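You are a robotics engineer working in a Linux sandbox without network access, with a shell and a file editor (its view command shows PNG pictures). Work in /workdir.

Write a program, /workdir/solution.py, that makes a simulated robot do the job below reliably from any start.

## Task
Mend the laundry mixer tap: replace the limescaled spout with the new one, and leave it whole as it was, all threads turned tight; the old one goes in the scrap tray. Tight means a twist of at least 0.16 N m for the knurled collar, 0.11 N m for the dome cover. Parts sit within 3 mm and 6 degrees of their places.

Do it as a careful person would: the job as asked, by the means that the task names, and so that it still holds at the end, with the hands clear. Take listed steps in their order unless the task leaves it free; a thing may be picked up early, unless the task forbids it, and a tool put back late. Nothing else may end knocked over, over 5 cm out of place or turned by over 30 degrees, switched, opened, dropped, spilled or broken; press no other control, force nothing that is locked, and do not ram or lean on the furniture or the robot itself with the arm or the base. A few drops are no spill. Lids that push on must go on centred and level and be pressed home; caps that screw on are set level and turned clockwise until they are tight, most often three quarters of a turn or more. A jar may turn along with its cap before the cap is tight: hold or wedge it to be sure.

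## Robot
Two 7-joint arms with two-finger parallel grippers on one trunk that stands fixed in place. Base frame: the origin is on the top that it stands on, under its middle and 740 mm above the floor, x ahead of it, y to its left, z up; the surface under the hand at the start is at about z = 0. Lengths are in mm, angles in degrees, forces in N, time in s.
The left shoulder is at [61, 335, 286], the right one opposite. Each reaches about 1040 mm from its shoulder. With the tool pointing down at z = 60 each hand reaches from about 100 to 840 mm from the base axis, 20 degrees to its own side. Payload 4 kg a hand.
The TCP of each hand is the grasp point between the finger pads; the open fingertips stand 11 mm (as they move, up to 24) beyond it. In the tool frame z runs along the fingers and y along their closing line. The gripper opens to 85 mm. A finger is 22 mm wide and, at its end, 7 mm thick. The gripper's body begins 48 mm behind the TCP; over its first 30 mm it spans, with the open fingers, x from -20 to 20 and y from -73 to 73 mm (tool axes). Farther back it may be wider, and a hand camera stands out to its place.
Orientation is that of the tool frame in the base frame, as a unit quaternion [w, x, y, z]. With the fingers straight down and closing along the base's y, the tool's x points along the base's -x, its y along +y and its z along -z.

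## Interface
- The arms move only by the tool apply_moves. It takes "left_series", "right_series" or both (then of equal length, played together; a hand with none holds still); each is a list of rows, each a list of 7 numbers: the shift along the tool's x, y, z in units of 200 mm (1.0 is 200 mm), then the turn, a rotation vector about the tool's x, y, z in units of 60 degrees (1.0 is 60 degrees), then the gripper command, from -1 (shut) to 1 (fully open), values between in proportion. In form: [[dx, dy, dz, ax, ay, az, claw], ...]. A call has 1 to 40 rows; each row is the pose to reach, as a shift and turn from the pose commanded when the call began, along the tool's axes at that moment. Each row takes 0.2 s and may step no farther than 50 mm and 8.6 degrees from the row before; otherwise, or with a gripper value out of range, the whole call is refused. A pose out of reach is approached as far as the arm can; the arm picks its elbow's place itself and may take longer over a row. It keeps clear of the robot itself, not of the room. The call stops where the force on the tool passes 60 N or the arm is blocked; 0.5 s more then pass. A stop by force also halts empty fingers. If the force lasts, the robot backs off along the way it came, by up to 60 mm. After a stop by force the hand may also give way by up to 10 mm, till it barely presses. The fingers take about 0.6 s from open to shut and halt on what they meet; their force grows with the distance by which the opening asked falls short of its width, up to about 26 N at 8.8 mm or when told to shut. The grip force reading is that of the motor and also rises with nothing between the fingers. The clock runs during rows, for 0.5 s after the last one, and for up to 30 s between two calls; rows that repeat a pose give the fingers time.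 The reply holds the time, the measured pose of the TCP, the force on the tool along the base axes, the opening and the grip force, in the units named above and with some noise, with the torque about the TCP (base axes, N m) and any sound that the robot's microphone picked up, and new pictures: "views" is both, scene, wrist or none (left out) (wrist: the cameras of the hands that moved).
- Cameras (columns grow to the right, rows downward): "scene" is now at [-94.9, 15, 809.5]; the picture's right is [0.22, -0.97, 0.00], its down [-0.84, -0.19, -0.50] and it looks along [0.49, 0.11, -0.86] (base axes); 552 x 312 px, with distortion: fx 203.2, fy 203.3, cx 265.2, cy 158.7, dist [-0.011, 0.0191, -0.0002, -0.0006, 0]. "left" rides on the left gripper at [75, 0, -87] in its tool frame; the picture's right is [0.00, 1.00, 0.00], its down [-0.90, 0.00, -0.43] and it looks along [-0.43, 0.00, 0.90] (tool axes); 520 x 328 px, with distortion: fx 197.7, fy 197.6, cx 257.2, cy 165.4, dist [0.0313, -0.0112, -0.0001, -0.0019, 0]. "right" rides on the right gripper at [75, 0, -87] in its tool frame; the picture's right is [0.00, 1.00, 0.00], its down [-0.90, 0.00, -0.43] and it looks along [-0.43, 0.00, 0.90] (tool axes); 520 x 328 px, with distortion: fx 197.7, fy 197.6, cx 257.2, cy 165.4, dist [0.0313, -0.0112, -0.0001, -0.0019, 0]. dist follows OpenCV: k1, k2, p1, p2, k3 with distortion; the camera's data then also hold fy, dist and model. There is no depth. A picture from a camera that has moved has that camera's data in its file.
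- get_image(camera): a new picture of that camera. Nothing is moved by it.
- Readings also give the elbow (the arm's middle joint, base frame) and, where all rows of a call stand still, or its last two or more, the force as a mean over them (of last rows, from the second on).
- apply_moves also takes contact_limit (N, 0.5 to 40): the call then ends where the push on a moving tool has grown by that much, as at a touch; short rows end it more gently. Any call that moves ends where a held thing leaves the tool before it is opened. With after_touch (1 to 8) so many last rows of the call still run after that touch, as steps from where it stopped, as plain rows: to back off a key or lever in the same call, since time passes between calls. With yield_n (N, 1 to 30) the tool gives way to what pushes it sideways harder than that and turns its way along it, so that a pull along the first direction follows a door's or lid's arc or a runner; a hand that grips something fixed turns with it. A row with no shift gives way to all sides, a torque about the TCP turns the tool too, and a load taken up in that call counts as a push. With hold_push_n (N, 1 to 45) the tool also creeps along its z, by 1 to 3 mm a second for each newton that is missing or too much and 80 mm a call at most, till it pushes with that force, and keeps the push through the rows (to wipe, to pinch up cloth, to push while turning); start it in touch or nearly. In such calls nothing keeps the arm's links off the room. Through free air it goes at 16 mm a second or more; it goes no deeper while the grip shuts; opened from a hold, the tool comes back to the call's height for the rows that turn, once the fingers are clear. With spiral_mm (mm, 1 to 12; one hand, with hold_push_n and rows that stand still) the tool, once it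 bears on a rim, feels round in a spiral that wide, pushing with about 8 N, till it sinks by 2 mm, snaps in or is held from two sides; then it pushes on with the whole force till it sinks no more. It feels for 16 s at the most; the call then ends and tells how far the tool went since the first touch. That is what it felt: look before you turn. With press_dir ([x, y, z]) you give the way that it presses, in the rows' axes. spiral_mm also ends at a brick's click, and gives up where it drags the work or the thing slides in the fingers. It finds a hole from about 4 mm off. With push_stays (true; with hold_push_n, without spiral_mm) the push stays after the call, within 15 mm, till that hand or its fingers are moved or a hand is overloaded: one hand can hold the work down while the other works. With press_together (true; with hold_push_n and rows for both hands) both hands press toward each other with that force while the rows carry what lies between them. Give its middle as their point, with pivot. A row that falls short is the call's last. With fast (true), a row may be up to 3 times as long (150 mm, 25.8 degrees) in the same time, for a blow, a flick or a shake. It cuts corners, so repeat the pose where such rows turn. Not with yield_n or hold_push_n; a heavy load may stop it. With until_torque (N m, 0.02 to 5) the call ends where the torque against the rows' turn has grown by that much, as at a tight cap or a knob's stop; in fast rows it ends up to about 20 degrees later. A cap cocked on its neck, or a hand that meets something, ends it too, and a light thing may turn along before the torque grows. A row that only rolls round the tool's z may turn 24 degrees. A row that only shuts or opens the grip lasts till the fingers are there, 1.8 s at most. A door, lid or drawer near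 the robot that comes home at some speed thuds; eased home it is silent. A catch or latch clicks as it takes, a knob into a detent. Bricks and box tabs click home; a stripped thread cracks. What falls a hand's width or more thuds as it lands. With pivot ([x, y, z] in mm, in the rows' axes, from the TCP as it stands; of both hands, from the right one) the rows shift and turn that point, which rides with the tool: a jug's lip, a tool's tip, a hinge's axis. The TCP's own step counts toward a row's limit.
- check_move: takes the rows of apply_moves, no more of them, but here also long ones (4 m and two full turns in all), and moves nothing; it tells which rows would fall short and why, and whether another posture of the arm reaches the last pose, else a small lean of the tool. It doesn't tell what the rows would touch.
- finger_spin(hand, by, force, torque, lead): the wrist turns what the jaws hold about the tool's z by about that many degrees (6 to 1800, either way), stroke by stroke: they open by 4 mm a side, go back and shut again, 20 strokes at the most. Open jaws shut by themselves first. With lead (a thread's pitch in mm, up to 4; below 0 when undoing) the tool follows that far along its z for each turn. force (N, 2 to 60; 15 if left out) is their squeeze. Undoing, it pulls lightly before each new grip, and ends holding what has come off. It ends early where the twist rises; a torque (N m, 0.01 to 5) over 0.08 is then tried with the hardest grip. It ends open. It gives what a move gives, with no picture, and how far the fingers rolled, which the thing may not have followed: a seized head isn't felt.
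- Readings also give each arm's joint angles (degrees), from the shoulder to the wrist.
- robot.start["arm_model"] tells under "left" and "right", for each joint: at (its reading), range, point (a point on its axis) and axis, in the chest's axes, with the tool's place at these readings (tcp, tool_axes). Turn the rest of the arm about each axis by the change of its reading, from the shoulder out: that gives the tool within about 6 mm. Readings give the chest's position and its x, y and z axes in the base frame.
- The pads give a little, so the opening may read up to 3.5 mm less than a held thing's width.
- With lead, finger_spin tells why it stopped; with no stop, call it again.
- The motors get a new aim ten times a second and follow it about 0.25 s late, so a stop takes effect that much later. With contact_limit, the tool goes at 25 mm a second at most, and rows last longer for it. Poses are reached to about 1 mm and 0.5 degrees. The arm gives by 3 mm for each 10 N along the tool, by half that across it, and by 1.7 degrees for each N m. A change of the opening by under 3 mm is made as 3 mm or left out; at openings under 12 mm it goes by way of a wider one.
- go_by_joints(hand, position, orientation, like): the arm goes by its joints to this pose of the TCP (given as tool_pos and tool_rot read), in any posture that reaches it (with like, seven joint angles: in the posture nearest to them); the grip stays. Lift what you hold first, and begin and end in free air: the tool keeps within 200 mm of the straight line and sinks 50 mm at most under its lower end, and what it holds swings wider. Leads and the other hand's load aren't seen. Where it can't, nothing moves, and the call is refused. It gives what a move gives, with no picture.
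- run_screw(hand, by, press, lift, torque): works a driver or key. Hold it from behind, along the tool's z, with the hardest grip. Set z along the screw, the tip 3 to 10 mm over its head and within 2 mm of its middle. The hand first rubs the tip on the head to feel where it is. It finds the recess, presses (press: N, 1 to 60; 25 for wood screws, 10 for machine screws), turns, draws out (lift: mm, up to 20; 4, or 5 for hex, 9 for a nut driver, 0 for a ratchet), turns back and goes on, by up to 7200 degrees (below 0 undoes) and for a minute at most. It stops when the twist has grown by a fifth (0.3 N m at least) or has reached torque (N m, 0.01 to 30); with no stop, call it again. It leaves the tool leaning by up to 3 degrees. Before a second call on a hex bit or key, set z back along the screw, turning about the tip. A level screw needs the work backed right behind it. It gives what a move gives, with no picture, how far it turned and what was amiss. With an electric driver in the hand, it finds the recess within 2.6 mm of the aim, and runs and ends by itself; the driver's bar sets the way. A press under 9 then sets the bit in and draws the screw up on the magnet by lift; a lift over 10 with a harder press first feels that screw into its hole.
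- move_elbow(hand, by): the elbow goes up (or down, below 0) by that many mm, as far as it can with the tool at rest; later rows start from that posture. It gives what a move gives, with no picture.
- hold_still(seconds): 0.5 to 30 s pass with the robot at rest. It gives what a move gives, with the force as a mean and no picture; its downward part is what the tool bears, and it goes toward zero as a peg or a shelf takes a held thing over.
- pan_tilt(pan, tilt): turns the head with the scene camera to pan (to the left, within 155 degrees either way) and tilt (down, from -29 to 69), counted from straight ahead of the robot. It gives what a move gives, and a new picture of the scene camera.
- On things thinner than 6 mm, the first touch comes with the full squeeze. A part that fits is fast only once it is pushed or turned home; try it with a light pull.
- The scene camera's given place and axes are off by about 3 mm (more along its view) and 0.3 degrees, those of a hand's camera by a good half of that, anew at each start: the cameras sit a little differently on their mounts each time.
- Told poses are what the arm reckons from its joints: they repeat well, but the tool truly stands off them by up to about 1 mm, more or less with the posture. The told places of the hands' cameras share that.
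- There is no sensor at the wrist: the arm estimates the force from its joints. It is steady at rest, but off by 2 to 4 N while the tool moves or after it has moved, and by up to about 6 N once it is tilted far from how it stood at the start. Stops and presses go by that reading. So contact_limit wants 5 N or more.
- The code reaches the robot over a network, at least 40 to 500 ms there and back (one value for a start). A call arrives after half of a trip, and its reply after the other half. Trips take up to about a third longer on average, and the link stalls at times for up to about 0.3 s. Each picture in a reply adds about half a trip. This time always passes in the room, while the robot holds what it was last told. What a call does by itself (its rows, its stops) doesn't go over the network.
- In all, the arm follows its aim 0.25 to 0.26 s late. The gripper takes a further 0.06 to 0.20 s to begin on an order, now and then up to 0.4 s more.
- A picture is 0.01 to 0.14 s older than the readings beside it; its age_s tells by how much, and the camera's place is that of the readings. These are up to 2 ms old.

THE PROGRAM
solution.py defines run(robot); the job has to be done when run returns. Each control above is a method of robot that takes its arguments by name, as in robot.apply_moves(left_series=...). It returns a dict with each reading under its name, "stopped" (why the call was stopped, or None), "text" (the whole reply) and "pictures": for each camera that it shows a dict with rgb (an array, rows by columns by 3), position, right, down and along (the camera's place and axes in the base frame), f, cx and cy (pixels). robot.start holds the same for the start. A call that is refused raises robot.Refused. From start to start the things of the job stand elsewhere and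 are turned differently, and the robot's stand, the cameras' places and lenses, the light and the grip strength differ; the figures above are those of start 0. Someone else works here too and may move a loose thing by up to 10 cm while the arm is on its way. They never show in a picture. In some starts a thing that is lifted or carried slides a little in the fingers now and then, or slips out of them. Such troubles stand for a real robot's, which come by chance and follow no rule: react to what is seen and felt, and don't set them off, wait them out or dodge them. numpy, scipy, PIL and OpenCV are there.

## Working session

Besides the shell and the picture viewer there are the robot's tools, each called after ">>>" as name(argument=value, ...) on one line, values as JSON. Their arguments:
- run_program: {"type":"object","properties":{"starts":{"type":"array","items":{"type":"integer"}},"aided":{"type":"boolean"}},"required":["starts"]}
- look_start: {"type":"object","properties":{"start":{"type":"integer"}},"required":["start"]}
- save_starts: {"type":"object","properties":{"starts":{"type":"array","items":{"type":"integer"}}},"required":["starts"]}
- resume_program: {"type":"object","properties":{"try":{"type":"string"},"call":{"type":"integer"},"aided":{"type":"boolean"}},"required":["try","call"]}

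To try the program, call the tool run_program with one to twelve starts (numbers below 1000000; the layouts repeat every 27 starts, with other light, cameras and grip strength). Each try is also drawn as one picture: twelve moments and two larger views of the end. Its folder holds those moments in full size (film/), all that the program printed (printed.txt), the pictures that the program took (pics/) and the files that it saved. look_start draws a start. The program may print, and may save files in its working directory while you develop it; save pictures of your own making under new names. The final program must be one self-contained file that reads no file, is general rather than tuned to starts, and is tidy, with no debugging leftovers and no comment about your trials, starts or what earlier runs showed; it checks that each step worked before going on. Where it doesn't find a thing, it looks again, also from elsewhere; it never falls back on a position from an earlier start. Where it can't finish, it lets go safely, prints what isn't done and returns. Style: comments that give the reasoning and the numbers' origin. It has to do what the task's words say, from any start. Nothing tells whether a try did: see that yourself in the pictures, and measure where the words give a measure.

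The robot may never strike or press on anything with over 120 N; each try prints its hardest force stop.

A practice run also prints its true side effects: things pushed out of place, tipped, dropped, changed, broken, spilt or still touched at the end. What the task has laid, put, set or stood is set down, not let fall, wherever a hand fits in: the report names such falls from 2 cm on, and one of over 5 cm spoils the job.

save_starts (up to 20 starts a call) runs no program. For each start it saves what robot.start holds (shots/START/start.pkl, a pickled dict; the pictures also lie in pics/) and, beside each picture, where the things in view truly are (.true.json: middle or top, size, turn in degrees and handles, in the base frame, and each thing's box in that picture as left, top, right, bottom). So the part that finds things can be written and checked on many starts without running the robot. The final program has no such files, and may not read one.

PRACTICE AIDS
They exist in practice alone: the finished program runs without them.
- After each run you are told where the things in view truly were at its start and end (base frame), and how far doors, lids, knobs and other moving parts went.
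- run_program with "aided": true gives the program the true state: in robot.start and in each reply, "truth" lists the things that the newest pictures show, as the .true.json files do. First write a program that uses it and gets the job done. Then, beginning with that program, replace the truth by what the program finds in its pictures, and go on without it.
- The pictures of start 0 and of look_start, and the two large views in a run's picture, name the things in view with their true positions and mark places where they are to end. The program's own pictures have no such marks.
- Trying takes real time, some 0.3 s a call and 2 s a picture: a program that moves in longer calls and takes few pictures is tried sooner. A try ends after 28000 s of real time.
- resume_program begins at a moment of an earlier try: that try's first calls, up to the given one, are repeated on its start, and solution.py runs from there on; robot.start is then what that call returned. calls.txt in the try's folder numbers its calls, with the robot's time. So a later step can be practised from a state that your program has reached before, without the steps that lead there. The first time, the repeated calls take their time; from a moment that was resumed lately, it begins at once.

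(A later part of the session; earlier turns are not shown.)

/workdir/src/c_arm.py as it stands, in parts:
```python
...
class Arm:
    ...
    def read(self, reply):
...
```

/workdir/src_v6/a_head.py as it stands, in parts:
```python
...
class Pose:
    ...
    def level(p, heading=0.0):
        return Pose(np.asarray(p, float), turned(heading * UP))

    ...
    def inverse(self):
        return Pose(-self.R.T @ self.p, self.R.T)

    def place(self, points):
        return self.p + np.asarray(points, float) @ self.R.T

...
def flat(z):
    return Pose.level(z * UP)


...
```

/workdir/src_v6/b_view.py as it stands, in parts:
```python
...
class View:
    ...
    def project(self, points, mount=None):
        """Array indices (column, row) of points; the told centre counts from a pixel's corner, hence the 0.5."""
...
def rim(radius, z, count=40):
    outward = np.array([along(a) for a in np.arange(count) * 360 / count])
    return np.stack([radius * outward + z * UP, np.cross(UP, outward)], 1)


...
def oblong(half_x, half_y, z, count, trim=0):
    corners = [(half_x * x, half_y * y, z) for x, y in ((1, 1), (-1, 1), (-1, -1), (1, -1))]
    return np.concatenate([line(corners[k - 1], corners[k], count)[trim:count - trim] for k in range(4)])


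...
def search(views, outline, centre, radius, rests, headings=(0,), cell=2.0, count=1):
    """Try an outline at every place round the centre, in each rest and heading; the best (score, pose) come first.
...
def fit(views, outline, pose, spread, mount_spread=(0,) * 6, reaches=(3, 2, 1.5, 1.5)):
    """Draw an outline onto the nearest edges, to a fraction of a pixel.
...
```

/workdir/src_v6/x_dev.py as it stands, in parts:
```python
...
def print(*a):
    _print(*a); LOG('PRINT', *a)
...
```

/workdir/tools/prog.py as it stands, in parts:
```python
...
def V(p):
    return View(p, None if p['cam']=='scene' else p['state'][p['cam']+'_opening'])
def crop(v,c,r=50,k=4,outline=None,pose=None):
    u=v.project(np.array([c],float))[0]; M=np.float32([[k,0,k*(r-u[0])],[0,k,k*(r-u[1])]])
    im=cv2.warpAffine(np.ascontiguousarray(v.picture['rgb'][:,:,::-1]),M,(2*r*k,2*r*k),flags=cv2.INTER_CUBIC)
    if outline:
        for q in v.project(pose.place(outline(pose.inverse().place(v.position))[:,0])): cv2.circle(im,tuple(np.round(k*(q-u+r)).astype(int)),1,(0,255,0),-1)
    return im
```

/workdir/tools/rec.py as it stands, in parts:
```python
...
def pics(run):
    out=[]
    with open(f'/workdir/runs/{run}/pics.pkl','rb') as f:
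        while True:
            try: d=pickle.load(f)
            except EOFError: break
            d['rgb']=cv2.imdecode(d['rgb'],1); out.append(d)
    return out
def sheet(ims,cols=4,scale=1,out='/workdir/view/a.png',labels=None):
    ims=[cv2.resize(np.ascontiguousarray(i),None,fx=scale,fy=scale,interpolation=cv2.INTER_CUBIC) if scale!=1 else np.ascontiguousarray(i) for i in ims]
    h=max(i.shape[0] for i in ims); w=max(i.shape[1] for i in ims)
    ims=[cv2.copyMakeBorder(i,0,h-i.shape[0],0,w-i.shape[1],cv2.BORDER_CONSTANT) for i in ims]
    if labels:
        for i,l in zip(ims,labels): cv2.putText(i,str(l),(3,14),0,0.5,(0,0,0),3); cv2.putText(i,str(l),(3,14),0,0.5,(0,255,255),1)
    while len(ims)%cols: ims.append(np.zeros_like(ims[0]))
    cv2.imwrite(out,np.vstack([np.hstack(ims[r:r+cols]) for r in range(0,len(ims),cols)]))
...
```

```bash
cd /workdir; sed -n 260,773p src/d_job.py | head -c 29500
```

```text
        """What it would cost this arm to take the handle and to lay out all four parts."""
        total, blocks = 300 * arm.strain(self.on_tap(HANDLE) @ HANDLE.grip), self.blocks()
        for part in PARTS:
            cost, spot = self.choose_spot(arm, part, part.grip, blocks)
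            blocks.append(footprint(part, spot))
            total += cost
        return total

    # ---- taking and laying

    def on_tap(self, thing):
        return self.tap.raised_to(thing.seat)

    def take(self, tool, width, lead=20.0):
        """Down round a thing, feeling the way, and shut the jaws on it."""
        self.arm.line_up(tool.shifted(lead * UP))
        return self.arm.lower(tool.p[2], step=4) < tool.p[2] + 2.5 and self.arm.grasp(width)

    def lift(self, thing, grip, z):
        """Draw a thing up gently; once it is free it counts as carried. A spout weighs 4 of the 14 N."""
        self.load = None
        self.laid.pop(thing, None)
        if self.arm.move(at(self.arm.aim, z), step=4, contact_limit=14):
            raise Trouble("it does not come free")
        attitude = (self.arm.pose @ grip.inverse()).rest.R
        self.load = thing, Pose(thing.depth(attitude) * UP, attitude), grip

    def lay_down(self, over=STEM_TOP):
        """Carry the load over things that high to a free spot, and let go only once the table bears it."""
        arm, (thing, rest, grip) = self.arm, self.load
        cost, spot = self.choose_spot(arm, thing, rest @ grip, self.blocks() + self.unfit)
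        if cost > 1e4:
            raise Trouble("there is no free spot for it")
        tool = spot @ rest @ grip
        arm.travel(tool.shifted(30 * UP), z=over + 20 + tool.p[2])
        gap = arm.lower(tool.p[2] - 20) - tool.p[2]
        LOG('LAID', thing.name, round(gap, 1), spot)
        if gap > 2 * SLIDE:
            self.unfit.append(footprint(thing, spot))
            raise Trouble("something is in the way on the table")
        arm.jaws(arm.opening + 18)
        self.load = None
        arm.rise(100)
        return spot @ rest

    def approach(self, thing, pose):
        """The best (merit, arm, tool pose) for taking an upright thing; the merit is about the room in mm."""
        blocks, options = self.blocks(without=thing), []
        for turn in np.arange(0, 360, 360 if thing.length else 15):
            tool = pose.spun(turn) @ thing.grip
            stations = [tool, camera_over(pose.p, tool.p[2] + 90, tool.heading)]
            room = min(20, *(block.room(station.p, station.R, thing.width) for block in blocks for station in stations))
            stations += [self.on_tap(thing) @ thing.grip] * (thing is HANDLE)
            for arm in self.arms:
                if max(arm.roll(station) for station in stations) < 165:
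                    strain = max(arm.strain(station) for station in stations)
                    options.append((room - strain + 2 * (arm is self.worker), arm, tool))
        return best(options + [(-np.inf, self.worker, tool)])

    def look_at(self, thing):
        """Bring a laid thing's pose up to date: someone may have moved it."""
        pose = find_again(self.arm.look(), thing, self.laid[thing])
        if pose is None:
            raise Lost("it no longer lies where it was", self.laid[thing].p)
        self.laid[thing] = pose
        return pose

    def slide_on(self, thing, grip, z):
        """Lower a thing on the tap till the TCP is at about z, and give by how much it ends above that.

        Where it hangs up, feel round for the bore for as long as that gains anything.
        """
        arm, start, gaps = self.arm, self.arm.aim[2], [np.inf] * 2
        while True:
            gaps.append(arm.lower(z - 8, step=3) - z)
            LOG('SEAT', round(gaps[-1], 1), np.round(arm.force, 1))
            if gaps[-1] < SLIDE:
                arm.jaws(max(thing.width + 14, 45))
                self.load = None
                return gaps[-1]
            if gaps[-3] - gaps[-1] < 8:
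                break
            arm.wriggle()
        self.lift(thing, grip, start)
        raise Trouble("it does not go on")

    # ---- the small parts

    def grip_on_tap(self, part, roll=0):
        """The handle is taken in line with its lever, a round part with the wrist rolled from its middle."""
        tool = self.on_tap(part) @ part.grip
        return tool if part.length else hand(tool.p, self.arm.bearing(tool.p) + roll)

    def unscrew(self, part):
        """In strokes of a third of a turn, rising with the thread. A free part follows a short pull."""
        arm = self.arm
        start, z = arm.heading, arm.aim[2]
        for stroke in range(1, 3 * part.turns + 7):
            if arm.move(at(arm.aim, z + stroke * PITCH / 3), start + 120, turn=12, step=10):
                raise Trouble("it does not turn")
            if stroke >= 3 * part.turns - 1:
                low = arm.pos[2]
                arm.move(arm.aim + 2.5 * UP)
                if arm.pos[2] - low > 1.5:
                    self.screwed.remove(part)
                    return
                arm.move(arm.aim - 2.5 * UP)
            arm.jaws(part.width + 14)
            arm.move(heading=start, turn=12, step=10)
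            arm.lift_elbow()
            if not arm.grasp(part.width):
                raise Trouble("the fingers lost it")
        raise Trouble("it does not come off its thread")

    def take_off(self, part):
        """Tells whether the part was on the tap."""
        arm = self.use(self.worker)
        if part is not HANDLE:
            self.sight_stem()
        tool = self.grip_on_tap(part, -60 * bool(part.turns))
        arm.travel(tool.raised_to(CLEAR_Z))
        arm.jaws(part.width + PLAY)
        if not self.take(tool, part.width):
            return False
        if part in self.screwed:
            self.unscrew(part)
        if part is HANDLE:      # its snap lets go at up to 19 N, within a few mm
            arm.move(arm.aim + 12 * UP, step=1)
        self.lift(part, part.grip, STEM_TOP + 20 + part.grip_z)
        return True

    def remove(self, part):
        if part not in self.laid:
            if not self.take_off(part):
                raise Lost("the fingers did not find it on the tap", self.tap.p)
            self.laid[part] = self.lay_down()

    def pick_up(self, part):
        _, arm, tool = self.approach(part, self.laid[part])
        self.use(arm)
        self.sight_stem()
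        arm.jaws(part.width + PLAY)
        arm.travel(camera_over(tool.p, part.grip_z + 90, tool.heading))
        pose = self.look_at(part)
        tool = pose @ part.grip if part.length else hand(at(pose.p, part.grip_z), tool.heading)
        arm.go(tool.shifted(90 * UP))
        arm.go(tool.shifted(45 * UP))
        if apart(self.look_at(part).p, pose.p) > 5 or not self.take(tool, part.width):
            raise Lost("the fingers did not find it", pose.p)
        self.lift(part, part.grip, part.grip_z + 20)

    def tighten(self, part):
        """Clockwise in strokes of a third of a turn, till the twist is 0.35 N m, over twice what is asked.

        A moving arm's reading is rough, so a stop by torque is only the cue to go on in small steps. At rest
        it is still off by up to 0.3 N m, so the twist is taken as what the reading falls by when the jaws open.
        """
        arm, start, idle = self.arm, self.arm.heading, 0.0
        self.screwed.add(part)
        for stroke in range(3 * part.turns + 9):
            z = part.seat + part.grip_z + max(0.0, (part.turns - stroke / 3) * PITCH)
            arm.move(at(self.tap.p, z), start, turn=12, step=10)
            arm.lift_elbow()
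            if not arm.grasp(part.width):
                raise Trouble("the fingers lost it")
            resists = arm.move(at(self.tap.p, z - PITCH / 3), start - 120, turn=12, step=10, until_torque=0.3)
            for _ in range(10 * bool(resists)):
                arm.move(heading=arm.heading - 4)
                if arm.moment[2] > idle + 0.5 or arm.heading < start - 140:
                    break
            loaded = arm.moment[2]
            arm.jaws(part.width + 14)
            idle = arm.moment[2]
            LOG('TIGHT', part.name, stroke, bool(resists), round(loaded - idle, 2), idle, round(arm.heading - start))
            if resists and loaded - idle > 0.35:
                if stroke < 3 * part.turns - 4:
                    raise Trouble("it jammed before the end of its thread")
                return True
        return False

    def press_home(self):
        """The handle snaps on at about 23 N, more than the pads hold by friction: press with the shut fingers."""
        arm = self.arm
        arm.rise(CLEAR_Z)
        arm.jaws(0)
        arm.line_up(hand(at(self.tap.p, 235), arm.heading))
        arm.lower(210)
        for _ in range(14):
            if "snap" in arm.text or arm.force[2] > 40:
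                break
            arm.move(arm.aim - 1.5 * UP)
        snapped = "snap" in arm.text
        LOG('SNAP', arm.force, arm.pos, snapped)
        arm.rise(LOOK_Z)
        arm.jaws(85)
        if not snapped:
            raise Trouble("it did not snap on")

    def refit(self, part):
        self.remove(part)       # after a failed attempt it is still on the tap
        self.pick_up(part)
        tool, high = self.grip_on_tap(part, 60 * bool(part.turns)), STEM_TOP + 20 + part.grip_z
        self.arm.travel(tool.raised_to(high), z=high)
        self.arm.line_up(tool.raised_to(high - 11))
        DEV(self, part.name)
        gap = self.slide_on(part, part.grip, tool.p[2] + part.turns * PITCH)
        sunk = part is COLLAR and gap < -3      # upside down it slides past its 4 mm of thread
        if part.turns and (sunk or not self.tighten(part)):
            self.inverted = part is COLLAR
            raise Lost("it does not take the thread", self.tap.p)
        if part is HANDLE:
            self.press_home()

    # ---- the spouts

    def plan_spout(self, source, goals):
        """The arm, grip and goal for carrying a spout with the least strain that the robot confirms."""
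        options = []
        for arm, roll, goal in itertools.product(self.arms, range(-24, 25, 6), goals):
            start, end = source @ tube_grip(roll), goal @ tube_grip(roll)
            route = [start.raised_to(SPOUT_Z), start, start.raised_to(SPOUT_Z), end.raised_to(SPOUT_Z), end]
            cost = max(arm.strain(pose) for pose in route) + abs(roll) / 12 - 0.3 * (arm is self.arm)
            options.append((cost, arm, roll, goal, route))
        for cost, arm, roll, goal, route in sorted(options, key=lambda option: option[0]):
            if np.isfinite(cost) and self.use(arm).reaches(route):
                LOG('PLAN', arm.side, roll, round(cost, 2), goal)
                self.sight_stem()
                return tube_grip(roll), goal
        self.unfit.append(footprint(NEW_SPOUT, source))
        raise Lost("neither arm can carry it from where it lies", source.p)

    def take_spout(self, spout, grip):
        """From where it lies, or else off the tap, and up till its sleeve is clear of the stem."""
        arm, pose = self.arm, self.laid.get(spout) or self.on_tap(spout)
        arm.jaws(50)
        arm.travel((pose @ grip).raised_to(SPOUT_Z), z=SPOUT_Z)
        if spout in self.laid:
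            arm.go((self.look_at(spout) @ grip).shifted(80 * UP))
            pose = self.look_at(spout)
        if not self.take(pose @ grip, spout.width, lead=35):
            raise Lost("the fingers did not find it", pose.p)
        self.lift(spout, grip, SPOUT_Z - 15)

    def in_tray(self):
        """The old spout as it lies by itself, with its middle in the tray's middle, either way round."""
        rest = OLD_SPOUT.rests()[0].shifted([-85, 0, 0])
        return [self.tray @ Pose.level(0 * UP, end) @ rest for end in (0, 180)]

    def scrap(self, spout):
        grip, goal = self.plan_spout(self.laid.get(spout) or self.on_tap(spout), self.in_tray())
        arm = self.arm
        self.take_spout(spout, grip)
        arm.travel((goal @ grip).raised_to(SPOUT_Z), z=SPOUT_Z)
        self.tray = find_tray([arm.look(), next(self.overviews())], self.tray.p, 130) or self.tray
        goal = min(self.in_tray(), key=lambda pose: abs(wrap(pose.heading - goal.heading)))
        tool = goal @ grip
        arm.travel(tool.shifted(45 * UP), z=SPOUT_Z)
        gap = arm.lower(tool.p[2] - 15) - tool.p[2]
        LOG('TRAYZ', round(gap, 1))
        if gap > 2 * SLIDE:
            self.tray = find_tray([arm.look(), next(self.overviews())], self.tray.p, 130) or self.tray
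            raise Trouble("it met something above the tray's floor")
        arm.jaws(45)
        self.load, self.laid[spout] = None, goal
        arm.rise(CLEAR_Z)
        self.tray = self.hunt("scrap tray", find_tray, self.tray.p)
        if max(Block(self.tray, -135, 135, 80, 0).distance(goal.place([[-24, 0, 0], [182, 0, 40]]))) > 0:
            raise Lost("it does not lie in the tray", goal.p)

    def held_spout(self, grip):
        """The grip as it truly is, from the sleeve's rims in the hand's camera: the spout may have slid and tilted."""
        view, expected = self.arm.look(), self.arm.pose @ grip.inverse()
        rests = [flat(expected.p[2] + dz) for dz in range(-12, 7, 2)]
        _, pose = search([view], sleeve_outline, expected.p, 6, rests, cell=0.5)[0]
        pose, support, _ = fit([view], sleeve_outline, Pose(pose.p, expected.R), [1, 1, 2, 0, 0, 0])
        LOG('SLEEVE', round(support, 2), np.round((expected.inverse() @ pose).p, 1))
        if support < 0.45:
            return grip
        _, foot = search([view], bore_outline, pose.p, 7, [flat(pose.p[2])], cell=0.5)[0]
        foot, support, _ = fit([view], bore_outline, foot, [1, 1, 4, 0, 0, 0])
        LOG('BORE', round(support, 2), np.round(expected.R.T @ (foot.p - pose.p), 1))
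        if support > 0.65:      # a rolled hand does not see down the bore
            top = pose.place(SLEEVE * UP)
            R = turned(np.degrees(np.cross(pose.R[:, 2], at(top - foot.p, SLEEVE) / SLEEVE))) @ pose.R
            pose = Pose(top - SLEEVE * R[:, 2], R)
        return pose.inverse() @ self.arm.pose

    def fit_spout(self, spout):
        if spout not in self.laid:
            raise Lost("it is still on the tap from a failed attempt", self.tap.p)
        grip, _ = self.plan_spout(self.laid[spout], [self.on_tap(spout)])
        self.take_spout(spout, grip)
        seat = self.on_tap(spout)
        self.arm.travel((seat @ grip).raised_to(SPOUT_Z), z=SPOUT_Z)
        grip = self.held_spout(grip)
        self.arm.line_up(seat.raised_to(STEM_TOP - 10) @ grip)
        DEV(self, 'new spout')
        self.slide_on(spout, grip, (seat @ grip).p[2])
        self.arm.rise(CLEAR_Z)

    def straighten(self, spout):
        """Turning the collar drags the spout round, and 2.2 degrees already put its middle 3 mm out of place.

        Jaws that shut where the tube belongs swing it back there, by up to 10 degrees at a time.
        """
        arm, seat = self.use(self.worker), self.on_tap(spout)
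        grips = [hand(spout.pinch + 9 * UP, end) for end in (0, 180)]
        grip = min(grips, key=lambda grip: arm.strain(seat @ grip))
        for allowed in (0.5, 0.5, 1, 1, 1.5, 1.5, 1.5):
            arm.jaws(85)
            arm.travel(camera_over(seat.place([60, 0, 0]), CLEAR_Z, (seat @ grip).heading))
            headings = seat.heading + np.arange(-45, 45, 0.5)
            score, pose = search([arm.look()], tube_outline, seat.p, 0, [seat.rest], headings)[0]
            off = round(wrap(pose.heading - seat.heading), 1) * (score > 0.55)
            LOG('TURN', round(score, 2), round(off, 1))
            DEV(self, 'new spout')
            DEV(self, 'collar')
            if score > 0.55 and abs(off) <= allowed:
                return
            tool = seat.spun(off - np.clip(off, -10, 10)) @ grip
            arm.go(tool.raised_to(CLEAR_Z))
            if not self.take(tool, spout.width, lead=35):
                raise Trouble("the fingers did not find its tube")
        raise Trouble("it does not stay straight")

    def finish(self, handle):
        """These two go together, since a handle that falls may knock the spout round again."""
        self.remove(handle)
        self.straighten(NEW_SPOUT)
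        self.refit(handle)

    # ---- things that have strayed

    def borne(self, thing, pose):
        """Whether it could rest so: in a plain lie on the free table, or else on or against something."""
        points = pose.place(thing.outline(pose.R.T @ [0, 1e4, 1e4])[:, 0])
        tops = [block.top for block in self.blocks() if block.distance(points).min() < 10]
        return points[:, 2].min() < max(tops) + 10 if tops else bool(thing.lie(pose))

    def in_reach(self, p):
        """Whether a hand could get at a place, if need be leaning outward. The trunk and the fence are not."""
        return p[0] > 50 and apart(p, 0) > 90 and min(apart(p, arm.shoulder) for arm in self.arms) < 775

    def sightings(self, views, thing, centre, radius):
        """Poses in which the pictures may show a thing, as (merit, pose), the likeliest first.

        The merit is the support, less the support that the untouched scene gave to the same pose: so the
        leaflet's drawings and the tray's corners do not count. The other loose things are left out.
        """
        known = [pose.place(np.outer(np.linspace(0, 1.4, 8), other.pinch)) for other, pose in self.laid.items()]
        homes = np.array([self.tap.p, self.stand.p])
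        known = np.concatenate(known + [homes[:2 * (thing in PARTS)]])
        headings, cell = (range(0, 360, 5), 3.0) if thing.length else (range(0, 360, 45), 2.0)
        found, reaches = [], (5, 4, 3, 2, 1.5, 1.5)
        for _, pose in search(views, thing.outline, centre, radius, thing.any_rests(), headings, cell, count=5):
            ends = pose.place([0 * UP, thing.pinch])
            if thing is NEW_SPOUT and Block(self.tray, -135, 135, 80, 0).distance(ends).max() < 30:
                continue        # that is the old one
            if len(found) < 24 and self.in_reach(ends[1]) and (apart(ends[:, None], known) > 18).all():
                ground = PLATE_TOP * (pose.p[2] > 25 and self.blocks()[0].distance(ends).max() == 0)
                if not thing.lie(pose, ground):
                    pose = fit(views, thing.outline, pose, [4, 4, 6, 7, 7, 4], reaches=reaches)[0]
                lie = thing.lie(pose, ground)
                if lie:
                    pose = Pose.level(at(pose.p, 0), pose.heading) @ lie
                    pose = fit(views, thing.outline, pose, [4, 4, 0, 0, 0, 4], reaches=reaches)[0]
                merit = thing.support(views, pose, end_hidden=thing not in PARTS and apart(pose.p, self.tap.p) < 12)
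                merit *= 1 if colour_suits(views, thing, pose) else 0.7
                if apart(pose.p, homes).min() > 18:
                    merit -= max(0, thing.support(self.before, pose) - 0.15)
                merit += 0.08 * bool(lie) - 0.2 * (not self.borne(thing, pose))
                merit -= 0.1 * sum(apart(pose.p, miss) < 20 for miss, _, _ in self.misses)
                found.append((merit, pose))
        found.sort(key=lambda option: -option[0])
        LOG('SIGHT', thing.name, radius, ' | '.join('%.2f %s t%.0f' % (m, p, p.tilt) for m, p in found[:4]))
        return found

    def close_looks(self, thing, pose, middle):
        """From both sides, at 30 degrees and as low as there is room: upside down, a spout differs only in heights."""
        arm, blocks, views = self.look_with(middle), self.blocks() + [footprint(thing, pose)], []
        for turn in sorted(wrap(pose.heading + np.array([-120, -60, 60, 120]) - arm.bearing(middle))):
            heading = arm.bearing(middle) + np.clip(turn, -150, 150)
            for z in (150, 200, 250, LOOK_Z):
                tool = camera_over(middle + 0.55 * (z + 87) * along(heading), z, heading)
                tool = Pose(arm.within_reach(tool.p), tool.R)
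                if min(block.room(tool.p, tool.R, 85 - PLAY) for block in blocks) > 25:
                    break
            with contextlib.suppress(Trouble):
                arm.travel(tool, LOOK_Z)
            views.append(arm.look())
        return views

    def seek(self, thing, near):
        """Look from place to place, and at each likely sighting again from as low as there is room.

        From close by, a thing in full view has a merit of over 0.5. One that is half hidden has no
        more than a chance likeness may have, so it is only believed if nothing better shows anywhere.
        """
        examined, doubtful = [], [(0.35, None)]
        for place in self.places(near):
            for merit, pose in self.sightings(self.surround(place), thing, place, 170)[:3]:
                middle = pose.place(thing.pinch) / 2 + pose.p / 2
                if merit < 0.33 or any(apart(middle, other) < 35 for other in examined):
                    continue
                examined.append(middle)
                for merit, pose in self.sightings(self.close_looks(thing, pose, middle), thing, pose.p, 50)[:1]:
                    if merit > 0.5:
                        return pose
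                    doubtful.append((merit - apart(pose.p, near) / 4000, pose))
        _, pose = best(doubtful)
        if pose is None:
            raise Lost("cannot find it", self.tap.p)
        return pose

    def pinch(self, thing, pose, overturned):
        """Take a thing as it lies, from above or leaning away from what stands near, as deep as its ground allows."""
        ground = pose.p[2] - thing.depth(pose.R)
        blocks = [block for block in self.blocks() if block.top > ground + 8]
        any_way = not thing.length and abs(pose.R[2, 2]) > 0.97
        turns, holds, options = range(0, 360, 10 if any_way else 180), thing.holds(overturned), []
        for turn, lean, (point, width, slack) in itertools.product(turns, (0, -12, 12), holds):
            R, spun = tool_axes(pose.heading + turn, (0, lean, 0)), pose.spun(turn * any_way)
            tool = Pose(spun.place(point) - (tip_length(width) - 12) * R[:, 2], R)
            tips = tool.place([[0, side * (width + PLAY) / 2, 25] for side in (-1, 1)])
            rooms = np.array([block.room(tool.p, R, width) for block in blocks])
            crowding = np.maximum(12 - rooms, 0).sum() + 4 * np.maximum(-rooms, 0).sum()
            for arm in self.arms:
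                cost = crowding + (abs(lean) + apart(point, holds[0][0])) / 3
                cost += 4 * arm.strain(tool) - 2 * (arm is self.arm)
                for _, other, missed in self.misses:
                    cost += 10 * (arm is other) + 40 * (apart(tips[:, None], missed).min() < 12)
                options.append((-cost, arm, tool, tips, spun, width, slack))
        merit, arm, tool, tips, pose, width, slack = best(options)
        LOG('PINCH', arm.side, np.round(merit), tool, np.round(heading_and_lean(tool.R)[1]))
        self.misses.append((pose.p, arm, tips))     # till it has worked
        if not np.isfinite(merit):
            raise Trouble("neither arm reaches it")
        self.use(arm).jaws(width + slack + PLAY - 3.5)
        arm.travel(arm.reachable(tool.raised_to(LOOK_Z)), z=LOOK_Z)
        if apart(arm.aim, tool.p) > 1:
            arm.go(tool.shifted(60 * UP))
        growth = tip_length(width) - tip_length(arm.opening) + 1.5      # the fingers reach farther as they shut
        arm.lower(tool.p[2] + 25, step=5)
        down = arm.lower(tool.p[2] - growth) < tool.p[2] + 15
        arm.move(arm.aim + growth * UP)
        if not (down and arm.grasp(width, slack)):
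            raise Trouble("the fingers did not find it")
        on_tap = apart(pose.p, self.tap.p) < 30
        self.lift(thing, pose.inverse() @ arm.pose, arm.aim[2] + (STEM_TOP + 10 - ground if on_tap else 50))
        self.misses = []

    def hand_over(self):
        """Set an overturned thing upright: the other hand takes it by its top, high over the table's middle."""
        giver, (thing, _, pinch) = self.arm, self.load
        taker, grip = self.arms[giver is self.arms[0]], thing.grip
        half = np.arccos(np.clip(pinch.R[:, 2] @ grip.R[:, 2], -1, 1)) / 2      # each hand leans in by that much
        ways = [[0, -arm.sign * np.sin(half), -np.cos(half)] for arm in (giver, taker)]
        R = Rotation.align_vectors([*ways, [1, 0, 0]], [pinch.R[:, 2], grip.R[:, 2], pinch.R[:, 0]],
                                   weights=[1, 1, 0.001])[0].as_matrix()
        meeting = Pose(np.array([400, 0, 450]) - R @ (pinch.p + grip.p) / 2, R)
        self.park(giver)
        taker.jaws(thing.width + PLAY)
        for arm, tool in ((taker, meeting @ grip), (giver, meeting @ pinch)):
            arm.swing(tool.shifted(-110 * tool.R[:, 2]))
        giver.move((meeting @ pinch).p, step=15)
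        goal = giver.pose @ pinch.inverse() @ grip
        taken = not taker.move(goal.p, step=4, contact_limit=10) and taker.grasp(thing.width)
        if taken:
            self.arm, self.load, self.inverted = taker, (thing, thing.rests()[0], grip), False
        leaver = giver if taken else taker
        leaver.jaws(leaver.opening + PLAY)
        leaver.move(leaver.aim - 110 * leaver.R[:, 2], step=15)
        self.park(leaver)
        self.park(self.arm)

    def recover(self, thing):
        """Find a thing that has strayed, and get it to lie upright where there is room to take it for work."""
        self.laid.pop(thing, None)
        if thing in PARTS and apart(self.stray, self.tap.p) < 150:      # chrome on chrome is better felt than seen
            if self.take_off(thing):
                self.stray = self.lay_down().p
            self.let_go()
        for _ in range(6):
            pose = self.seek(thing, self.stray)
            self.stray, lie = pose.p, thing.lie(pose)
            if lie and self.inverted:
                lie = Pose(thing.height * UP, turned([180, 0, 0]))
                pose = pose @ lie
            upright, overturned = lie and lie.tilt < 45, lie and lie.tilt > 45
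            LOG('FOUND', thing.name, pose, 'tilt %.0f' % pose.tilt, lie)
            DEV(self, thing.name, pose)
            way = np.linspace(pose.p, self.tap.p, 12)
            free = self.clutter.distance(way).min() > 40 and all(spot.distance(pose.p) > 0 for spot in self.unfit)
            if upright and free and self.approach(thing, pose)[0] > 3:
                self.laid[thing], self.stray, self.misses, self.unfit = pose, None, [], []
                if pose.p[2] > 15:      # a spout that high lies on its stand
                    self.stand = pose
                return
            self.pinch(thing, pose, overturned)
            if overturned:
                self.hand_over()
            else:
                self.unfit.append(footprint(thing, pose))
            self.stray = self.lay_down(over=Clutter.top).p
        raise Trouble("cannot get it to lie upright")


def run(robot):
    job = Job(robot)
    steps = job.steps()
    while steps and job.insist(*steps[0][1:]):
        steps.pop(0)
    job.withdraw()
    print("Not done: " + "; ".join(step[0] for step in steps) if steps else "The tap is mended.")
```

```bash
cd /workdir; cat src/x_cycle.py src/x_drops.py src/x_dev.py src/z_rec.py; cat tools/rec.py tools/prog.py tools/cs.py tools/cases.py; cat tools/final.sh; cat mk; ls runs | tail -30
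```

```text
def run(robot):
    """drop one thing again and again"""
    robot = Dropper(robot)
    rng = np.random.default_rng(int(abs(robot.start['left_tool_pos'][0]) * 1000 + robot.start['right_tool_pos'][2] * 10) + SEED)
    job = Job(robot); job.insist(job.survey, None)
    places = job.places; job.places = lambda near: places(near)[:3]
    for arm in job.arms: arm.axis = job.tap.p
    seek = job.seek
    def limited(thing, near):
        try: return seek(thing, near)
        except Lost:
            LOG('GIVEUP'); DEV(job, thing.name, flat(0)); raise KeyError
    job.seek = limited
    def carry(thing):
        if thing is NEW_SPOUT:
            grip, _ = job.plan_spout(job.laid[thing], [job.on_tap(thing)])
            job.take_spout(thing, grip)
            goal = (job.on_tap(thing) @ grip).raised_to(SPOUT_Z)
            goal = Pose(goal.p + 0.35 * (job.arm.aim - goal.p) * [1, 1, 0], goal.R)
        else:
            job.pick_up(thing); goal = job.grip_on_tap(thing).raised_to(240)
        if left:
            left.pop(); robot.fuse = rng.uniform(0, 9)
            job.arm.travel(goal, z=goal.p[2]); robot.fuse = 0; job.arm.move(job.arm.aim + 3 * UP)
        job.laid[thing] = job.lay_down(); DEV(job, thing.name, job.laid[thing])
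    for thing in CYCLE:
        if thing in PARTS:
            for p in PARTS[:PARTS.index(thing) + 1]: job.insist(job.remove, p)
        left = [1] * TIMES
        try: LOG('CYCLE', thing.name, job.insist(carry, thing))
        except KeyError: break
    job.withdraw()
    LOG('END t', robot.last['t'], 'cpu %.0f' % (_time.process_time() - robot.t0))
CYCLE, TIMES = [NEW_SPOUT], 3
class Dropper(Rec):
    """lets go after so many rows of carrying"""
    fuse = None
    def __getattr__(s, name):
        f = Rec.__getattr__(s, name)
        if name != 'apply_moves': return f
        def call(**kw):
            key = 'left_series' if 'left_series' in kw else 'right_series'
            rows = kw[key]
            if rows[0][6] > -0.99: s.fuse = None
            if s.fuse is None or not np.any(np.array(rows)[:, :6]): return f(**kw)
            cost = 1.0 if 'contact_limit' not in kw else 0.3
            if s.fuse >= len(rows) * cost:
                s.fuse -= len(rows) * cost; return f(**kw)
            k = int(s.fuse / cost); s.fuse = None
            w = s.last[key.split('_')[0] + '_opening']
            rows = [list(r) for r in rows[:min(k + 4, 40)]]
            for r in rows[k:]: r[6] = (w + 10) / 42.5 - 1
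            while len(rows) < min(k + 4, 40): rows.append(rows[-1])
            f(**{key: rows})
            rep = dict(f(**{key: [[0] * 6 + [-1]]}))
            rep['text'] += '\nstopped: the held thing left the tool'; rep['stopped'] = 'left'
            LOG('DROP forced', np.round(rep[key.split('_')[0] + '_tool_pos']))
            return rep
        return call
DROPS = None
def run(robot):
    robot = Dropper(robot)
    rng = np.random.default_rng(int(abs(robot.start['left_tool_pos'][0]) * 1000 + robot.start['right_tool_pos'][2] * 10) + SEED)
    things = [t for t in (*PARTS, OLD_SPOUT, NEW_SPOUT) if DROPS is None or t.name in DROPS]
    plan = {t: ('take_spout' if t not in PARTS else rng.choice(['take_off', 'pick_up'])) for t in things}
    lift = Job.lift
    def hooked(job, thing, grip, z):
        if plan.get(thing) == _sys._getframe(1).f_code.co_name:
            robot.fuse = rng.uniform(1, 30 if thing in (NEW_SPOUT, OLD_SPOUT) else 19); del plan[thing]
        return lift(job, thing, grip, z)
    Job.lift = hooked
    for n in ('dome cover', 'tap handle', 'new spout', 'mixer scrap'): LOG('TRUE', n, true_pose(robot.start, n))
    try: _run(robot)
    except Exception:
        import traceback; LOG('CRASH', traceback.format_exc()); raise
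    LOG('END t', robot.last['t'], 'cpu %.0f' % (_time.process_time() - robot.t0))
SEED = 1
NAMES = {'handle': 'tap handle', 'dome cover': 'dome cover', 'collar': 'knurled collar', 'glide ring': 'glide ring', 'old spout': 'limescaled spout'}
MIDS = {'tap handle': (38, 0, 19.5), 'new spout': (78, 0, 39), 'limescaled spout': (78, 0, 39), 'dome cover': (0, 0, 9), 'knurled collar': (0, 0, 6), 'glide ring': (0, 0, 4)}
def true_pose(rep, name):
    for t in rep.get('truth') or []:
        if t['name'] == name:
            c = np.array(t.get('centre', t.get('top')), float); d = t['yaw'] - 90
            R = turned(d * UP)
            if 'spout' in name or 'handle' in name: R = R @ turned([0, t['tilt'], 0])
            P = Pose(c - R @ MIDS.get(name, (0, 0, 4)), R); P.info = t
            return P
Pose.__repr__ = lambda s: '(%.1f %.1f %.1f h%.1f)' % (*s.p, s.heading)
def DEV(job, name, pose=None):
    if not job.robot.start.get('truth'): return
    name = NAMES.get(name, name)
    P = true_pose(job.robot.get_image(camera=job.arm.side), name)
    if P is None: P = true_pose(job.robot.get_image(camera='scene'), name)
    if P is None: return LOG('TRUE', name, None)
    if pose is not None:
        return LOG('TRUE', name, P.info['centre'], 'tilt', P.info['tilt'], 'ERR', np.round(pose.place(MIDS[name]) - P.info['centre'], 1), round(pose.tilt - P.info['tilt']))
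    tap = true_pose(job.robot.start, 'dome cover'); h = true_pose(job.robot.start, 'tap handle').heading
    LOG('TRUE', name, np.round(P.p - at(tap.p, 0), 1), 'turn', round(wrap(P.heading - h), 1), 'tilt', P.info['tilt'])
_run, _print = run, print
def print(*a):
    _print(*a); LOG('PRINT', *a)
def run(robot):
    robot = Rec(robot)
    for n in ('dome cover', 'tap handle', 'new spout', 'mixer scrap'): LOG('TRUE', n, true_pose(robot.start, n))
    try: _run(robot)
    except Exception:
        import traceback; LOG('CRASH', traceback.format_exc()); raise
    LOG('END t', robot.last['t'], 'cpu %.0f' % (_time.process_time() - robot.t0))
import pickle as _pk, sys as _sys, time as _time, os as _os
_LOG = open('log.txt', 'w')
def LOG(*a):
    _LOG.write(' '.join(map(str, a)) + '\n'); _LOG.flush()
class Rec:
    def __init__(s, robot):
        s._r = robot; s.start = robot.start; s.Refused = robot.Refused; s.n = 0; s.last = robot.start; s.t0 = _time.process_time()
        _os.makedirs('rec', exist_ok=True)
        _pk.dump(dict(robot.start), open('start.pkl', 'wb'))
        s.f = open('pics.pkl', 'wb')
    def __getattr__(s, name):
        f = getattr(s._r, name)
        def call(**kw):
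            rep = f(**kw); s.n += 1
            fr = _sys._getframe(1); st = []
            while fr and len(st) < 6 and fr.f_code.co_name not in ('run', '<module>'):
                if fr.f_code.co_name not in ('_play', '<lambda>', '<listcomp>'): st.append(fr.f_code.co_name)
                fr = fr.f_back
            where = '<'.join(st[:4])
            if 'left_tool_pos' in rep: s.last = rep
            for cam, pic in (rep.get('pictures') or {}).items():
                d = dict(pic); ok, enc = cv2.imencode('.png', np.ascontiguousarray(d['rgb'])); d['rgb'] = enc
                d.update(n=s.n, cam=cam, where=where, truth=rep.get('truth'), state={k: v for k, v in s.last.items() if k not in ('pictures', 'truth', 'text', 'arm_model')})
                _pk.dump(d, s.f); s.f.flush()
            if name == 'get_image':
                LOG('#%d pic %s %s' % (s.n, kw['camera'], where)); return rep
            if name == 'check_move':
                LOG('#%d check %s' % (s.n, rep['text'][:300])); return rep
            side = kw.get('hand') or ('left' if 'left_series' in kw else 'right')
            w, x, y, z = rep[side + '_tool_rot']; R = Rotation.from_quat([x, y, z, w]).as_matrix()
            extra = [l[:200] for l in rep['text'].split('\n') if not l.startswith(('left_', 'right_', 'chest', 'head ', 't:', 'left joints', 'right joints'))]
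            f1 = lambda v: ' '.join('%.1f' % x for x in v)
            LOG('#%d t%.0f %s %s p %s h %.1f tl %s F %s Mz %.2f w %.1f g %.0f J %s' % (s.n, rep['t'], side[0], where, f1(rep[side + '_tool_pos']), heading_of(R[:, 0]), f1(np.degrees(R[:2, 2])), f1(rep[side + '_ft_force']), rep[side + '_moment'][2], rep[side + '_opening'], rep[side + '_gripper_force'], ' '.join('%.0f' % j for j in rep[side + '_joint angles'])), *extra)
            return rep
        return call
import pickle, cv2, numpy as np, glob
def pics(run):
    out=[]
    with open(f'/workdir/runs/{run}/pics.pkl','rb') as f:
        while True:
            try: d=pickle.load(f)
            except EOFError: break
            d['rgb']=cv2.imdecode(d['rgb'],1); out.append(d)
    return out
def sheet(ims,cols=4,scale=1,out='/workdir/view/a.png',labels=None):
    ims=[cv2.resize(np.ascontiguousarray(i),None,fx=scale,fy=scale,interpolation=cv2.INTER_CUBIC) if scale!=1 else np.ascontiguousarray(i) for i in ims]
    h=max(i.shape[0] for i in ims); w=max(i.shape[1] for i in ims)
    ims=[cv2.copyMakeBorder(i,0,h-i.shape[0],0,w-i.shape[1],cv2.BORDER_CONSTANT) for i in ims]
    if labels:
        for i,l in zip(ims,labels): cv2.putText(i,str(l),(3,14),0,0.5,(0,0,0),3); cv2.putText(i,str(l),(3,14),0,0.5,(0,255,255),1)
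    while len(ims)%cols: ims.append(np.zeros_like(ims[0]))
    cv2.imwrite(out,np.vstack([np.hstack(ims[r:r+cols]) for r in range(0,len(ims),cols)]))
def show(ps,cols=4,scale=0.9,out='/workdir/view/a.png'):
    sheet([p['rgb'][:,:,::-1] for p in ps],cols,scale,out,['%d %s'%(p['n'],p['where']) for p in ps])
import sys; sys.path.insert(0,'/workdir/tools')
from rec import *
src=''.join(open('/workdir/src/'+f).read() for f in ('a_head.py','b_view.py','b_things.py','c_arm.py','d_job.py'))
def LOG(*a): pass
def DEV(*a): pass
exec(src)
Pose.__repr__ = lambda s: '(%.1f %.1f %.1f h%.1f)' % (*s.p, s.heading)
def V(p):
    return View(p, None if p['cam']=='scene' else p['state'][p['cam']+'_opening'])
def crop(v,c,r=50,k=4,outline=None,pose=None):
    u=v.project(np.array([c],float))[0]; M=np.float32([[k,0,k*(r-u[0])],[0,k,k*(r-u[1])]])
    im=cv2.warpAffine(np.ascontiguousarray(v.picture['rgb'][:,:,::-1]),M,(2*r*k,2*r*k),flags=cv2.INTER_CUBIC)
    if outline:
        for q in v.project(pose.place(outline(pose.inverse().place(v.position))[:,0])): cv2.circle(im,tuple(np.round(k*(q-u+r)).astype(int)),1,(0,255,0),-1)
    return im
exec(open('/workdir/tools/prog.py').read())
import pickle
CASES=pickle.load(open('/tmp/cases.pkl','rb'))
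TN={'handle':'tap handle','dome cover':'dome cover','collar':'knurled collar','glide ring':'glide ring','old spout':'limescaled spout','new spout':'new spout'}
MIDS={'tap handle':(38,0,19.5),'new spout':(78,0,39),'limescaled spout':(78,0,39),'dome cover':(0,0,9),'knurled collar':(0,0,6),'glide ring':(0,0,4)}
TH={t.name:t for t in (*PARTS,OLD_SPOUT,NEW_SPOUT)}
@functools.lru_cache(1)
def store(run): return pickle.load(open(f'/tmp/pics_{run}.pkl','rb'))
def views_of(c,key='ps'):
    out=[]
    for n in c[key]:
        p=dict(store(c['run'])[n]); p['rgb']=cv2.imdecode(p['rgb'],1); out.append(V(p))
    return out
def job_of(c):
    j=Job.__new__(Job); L=lambda q,z=None: Pose.level([q[0],q[1],q[2] if z is None else z],q[3])
    j.tap,j.tray,j.stand=L(c['tap']),L(c['tray'],4),L(c['stand']); j.laid={}; j.misses=[]; j.clutter=None; j.before=views_of(c,'before')
    class A: pass
    j.arms=[A(),A()]
    for a,s in zip(j.arms,(1,-1)): a.shoulder=np.array([61,335*s,286.])
    return j
def what(c,thing,pose,tol=12):
    """name of the true thing at this pose and tilt error"""
    mid=pose.place(MIDS[TN[thing.name]])
    d,n=min([(np.linalg.norm(mid-np.array(t['centre'])),n) for n,t in c['truth'].items() if n in MIDS] or [(999,'')])
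    return n,d,(pose.tilt-c['truth'][n]['tilt'] if n else 0)
"""all sightings of the recorded runs: pictures, truth, the job's state"""
import sys,re,glob,pickle,numpy as np
sys.path.insert(0,'/workdir/tools')
def raw(run):
    out={}
    with open(f'/workdir/runs/{run}/pics.pkl','rb') as f:
        while True:
            try: d=pickle.load(f)
            except EOFError: break
            out[d['n']]=d
    return out
def pose(s): return [float(x) for x in re.search(r'\((\S+) (\S+) (\S+) h(\S+)\)',s).groups()]
cases=[]
for batch in sys.argv[1:]:
  for d in sorted(glob.glob(f'/workdir/runs/{batch}_start*')):
    run=d.split('/')[-1]; P=raw(run); last=[]; st={}; before=[]; seen={}
    for l in open(d+'/log.txt'):
        m=re.match(r'#(\d+) pic (\w+) (\S+)',l)
        if m and ('circle' in m.group(3) or 'close_looks' in m.group(3)):
            k=4 if 'close_looks' in m.group(3) and 'circle' not in m.group(3) else 3
            last.append(int(m.group(1)))
            if 'circle<survey' in m.group(3): before=last[-4:]
        if l.startswith(('TAP','STEM')): st['tap']=pose(l)
        if l.startswith('TRAY '): st['tray']=pose(l)
        if l.startswith('SPOUT'): st['stand']=pose(l)
        m=re.match(r'SIGHT (.*?) (170|50) (\S+) (\(.*?\)) t(\d+)',l)
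        if m:
            ps=[P[n] for n in last[-k:]]; truth={}
            for p in ps: truth.update({t['name']:t for t in p['truth'] or []})
            c=dict(run=run,name=m.group(1),radius=int(m.group(2)),merit=float(m.group(3)),pose=pose(m.group(4))+[float(m.group(5))],ps=last[-k:],before=before,truth=truth,**st)
            key=(c['name'],c['radius'],tuple(np.round(np.array(c['pose'][:2])/25)),round(c['pose'][4]/20))
            if key in seen: continue
            seen[key]=1; cases.append(c)
    pickle.dump({n:P[n] for c in cases if c['run']==run for n in c['ps']+c['before']},open(f'/tmp/pics_{run}.pkl','wb'))
pickle.dump(cases,open('/tmp/cases.pkl','wb')); print(len(cases))
import collections; print(collections.Counter((c['name'],c['radius']) for c in cases))
#!/bin/bash
# the program without its development lines
cd /workdir; cat src/a_head.py src/b_view.py src/b_things.py src/c_arm.py src/d_job.py | grep -v '^ *LOG(\|^ *DEV(' > ${1:-solution.py}
python -c "import ast,sys;ast.parse(open('${1:-solution.py}').read())"; awk 'length>120{print FILENAME": "FNR" too long"}' ${1:-solution.py}
#!/bin/bash
cd /workdir; cat src/a_head.py src/b_view.py src/b_things.py src/c_arm.py src/d_job.py src/z_rec.py src/x_dev.py "$@" > solution.py; python -c "
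import ast;ast.parse(open('/workdir/solution.py').read())"
032_start13
032_start14
032_start15
032_start16
032_start17
032_start18
032_start19
032_start20
032_start22
032_start23
033_start11
033_start12
033_start14
033_start15
033_start17
033_start19
033_start22
033_start25
034_start13
034_start14
034_start16
034_start19
034_start20
034_start22
035_start13
035_start14
035_start16
035_start19
035_start20
035_start22
```

```bash
cd /workdir; cat > /tmp/st.py <<'E'
exec(open('/workdir/tools/prog.py').read())
import re
run='035_start14'
P=pics(run)
log=open(f'runs/{run}/log.txt').read()
sp=[l for l in log.split('\n') if l.startswith('SPOUT')][-1]; print(sp)
q=[float(x) for x in re.search(r'\((\S+) (\S+) (\S+) h(\S+)\)',sp).groups()]
st=Pose.level([q[0],q[1],0],q[3])
ims=[];lab=[]
def ol(eye): return np.concatenate([oblong(113.5,40,20,12)+[[68.5,0,0],[0,0,0]], oblong(12,17,55,4)+[[152,0,0],[0,0,0]], rim(18,60,12)])
for p in P:
    if p['cam']=='scene': continue
    v=V(p); u=v.project(st.place([[70,0,20]]))[0]
    if 90<u[0]<430 and 60<u[1]<200 and p['n']>45:
        ims.append(crop(v,st.place([70,0,20]),r=70,k=3,outline=ol,pose=st)); lab.append(p['n'])
print(len(ims))
sheet(ims[::max(1,len(ims)//8)][:8],4,1,labels=lab[::max(1,len(ims)//8)][:8])
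E
python /tmp/st.py
```

```text
SPOUT 0.8 (388.2 -236.5 20.0 h-148.0)
14
```

View /workdir/view/a.png

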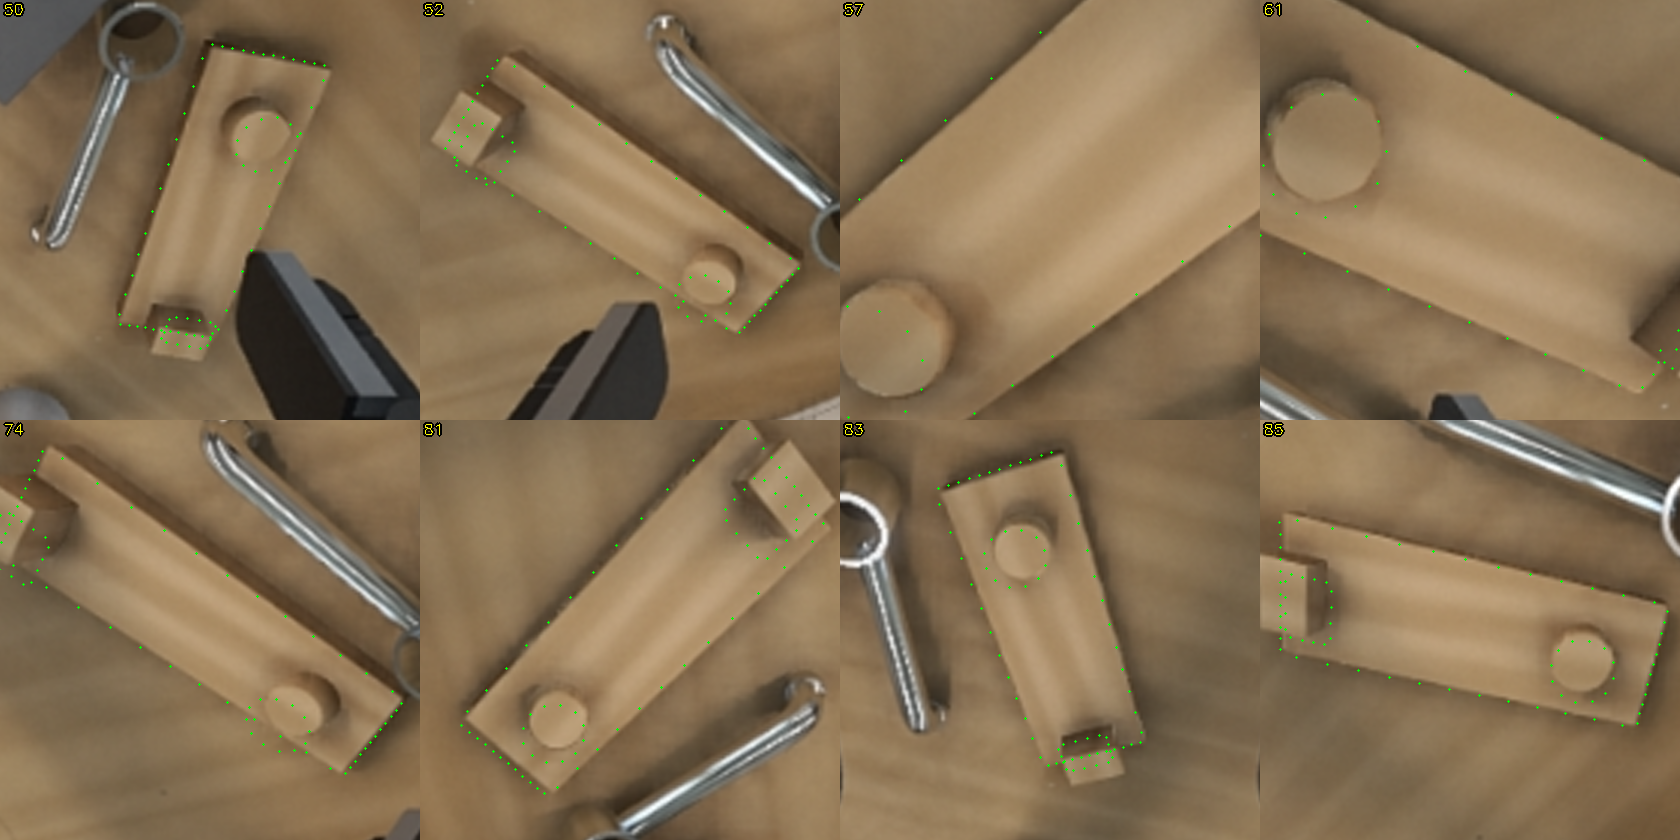

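```bash
cd /workdir; cat >> /tmp/st.py <<'E'
views=[V(p) for p in P if p['cam']!='scene' and 45<p['n']<90]
for nm,o,c,z in (('peg',lambda e: rim(17,0,24),[0,0,0],48),('post',lambda e: oblong(14,17,0,6),[168,0,0],50)):
    r=search(views,o,st.place(c),14,[flat(h) for h in range(36,64,2)],[st.heading],cell=1.0)
    s,pp=r[0]; pp,sup,_=fit(views,o,pp,[2,2,3,0,0,0]); print(nm,round(s,2),round(sup,2),np.round(st.inverse().place(pp.p),1))
E
python /tmp/st.py
```

```text
SPOUT 0.8 (388.2 -236.5 20.0 h-148.0)
14
peg 0.35 0.44 [ 1.7  0.  42. ]
post 0.29 0.43 [169.6  -5.   49.1]
```

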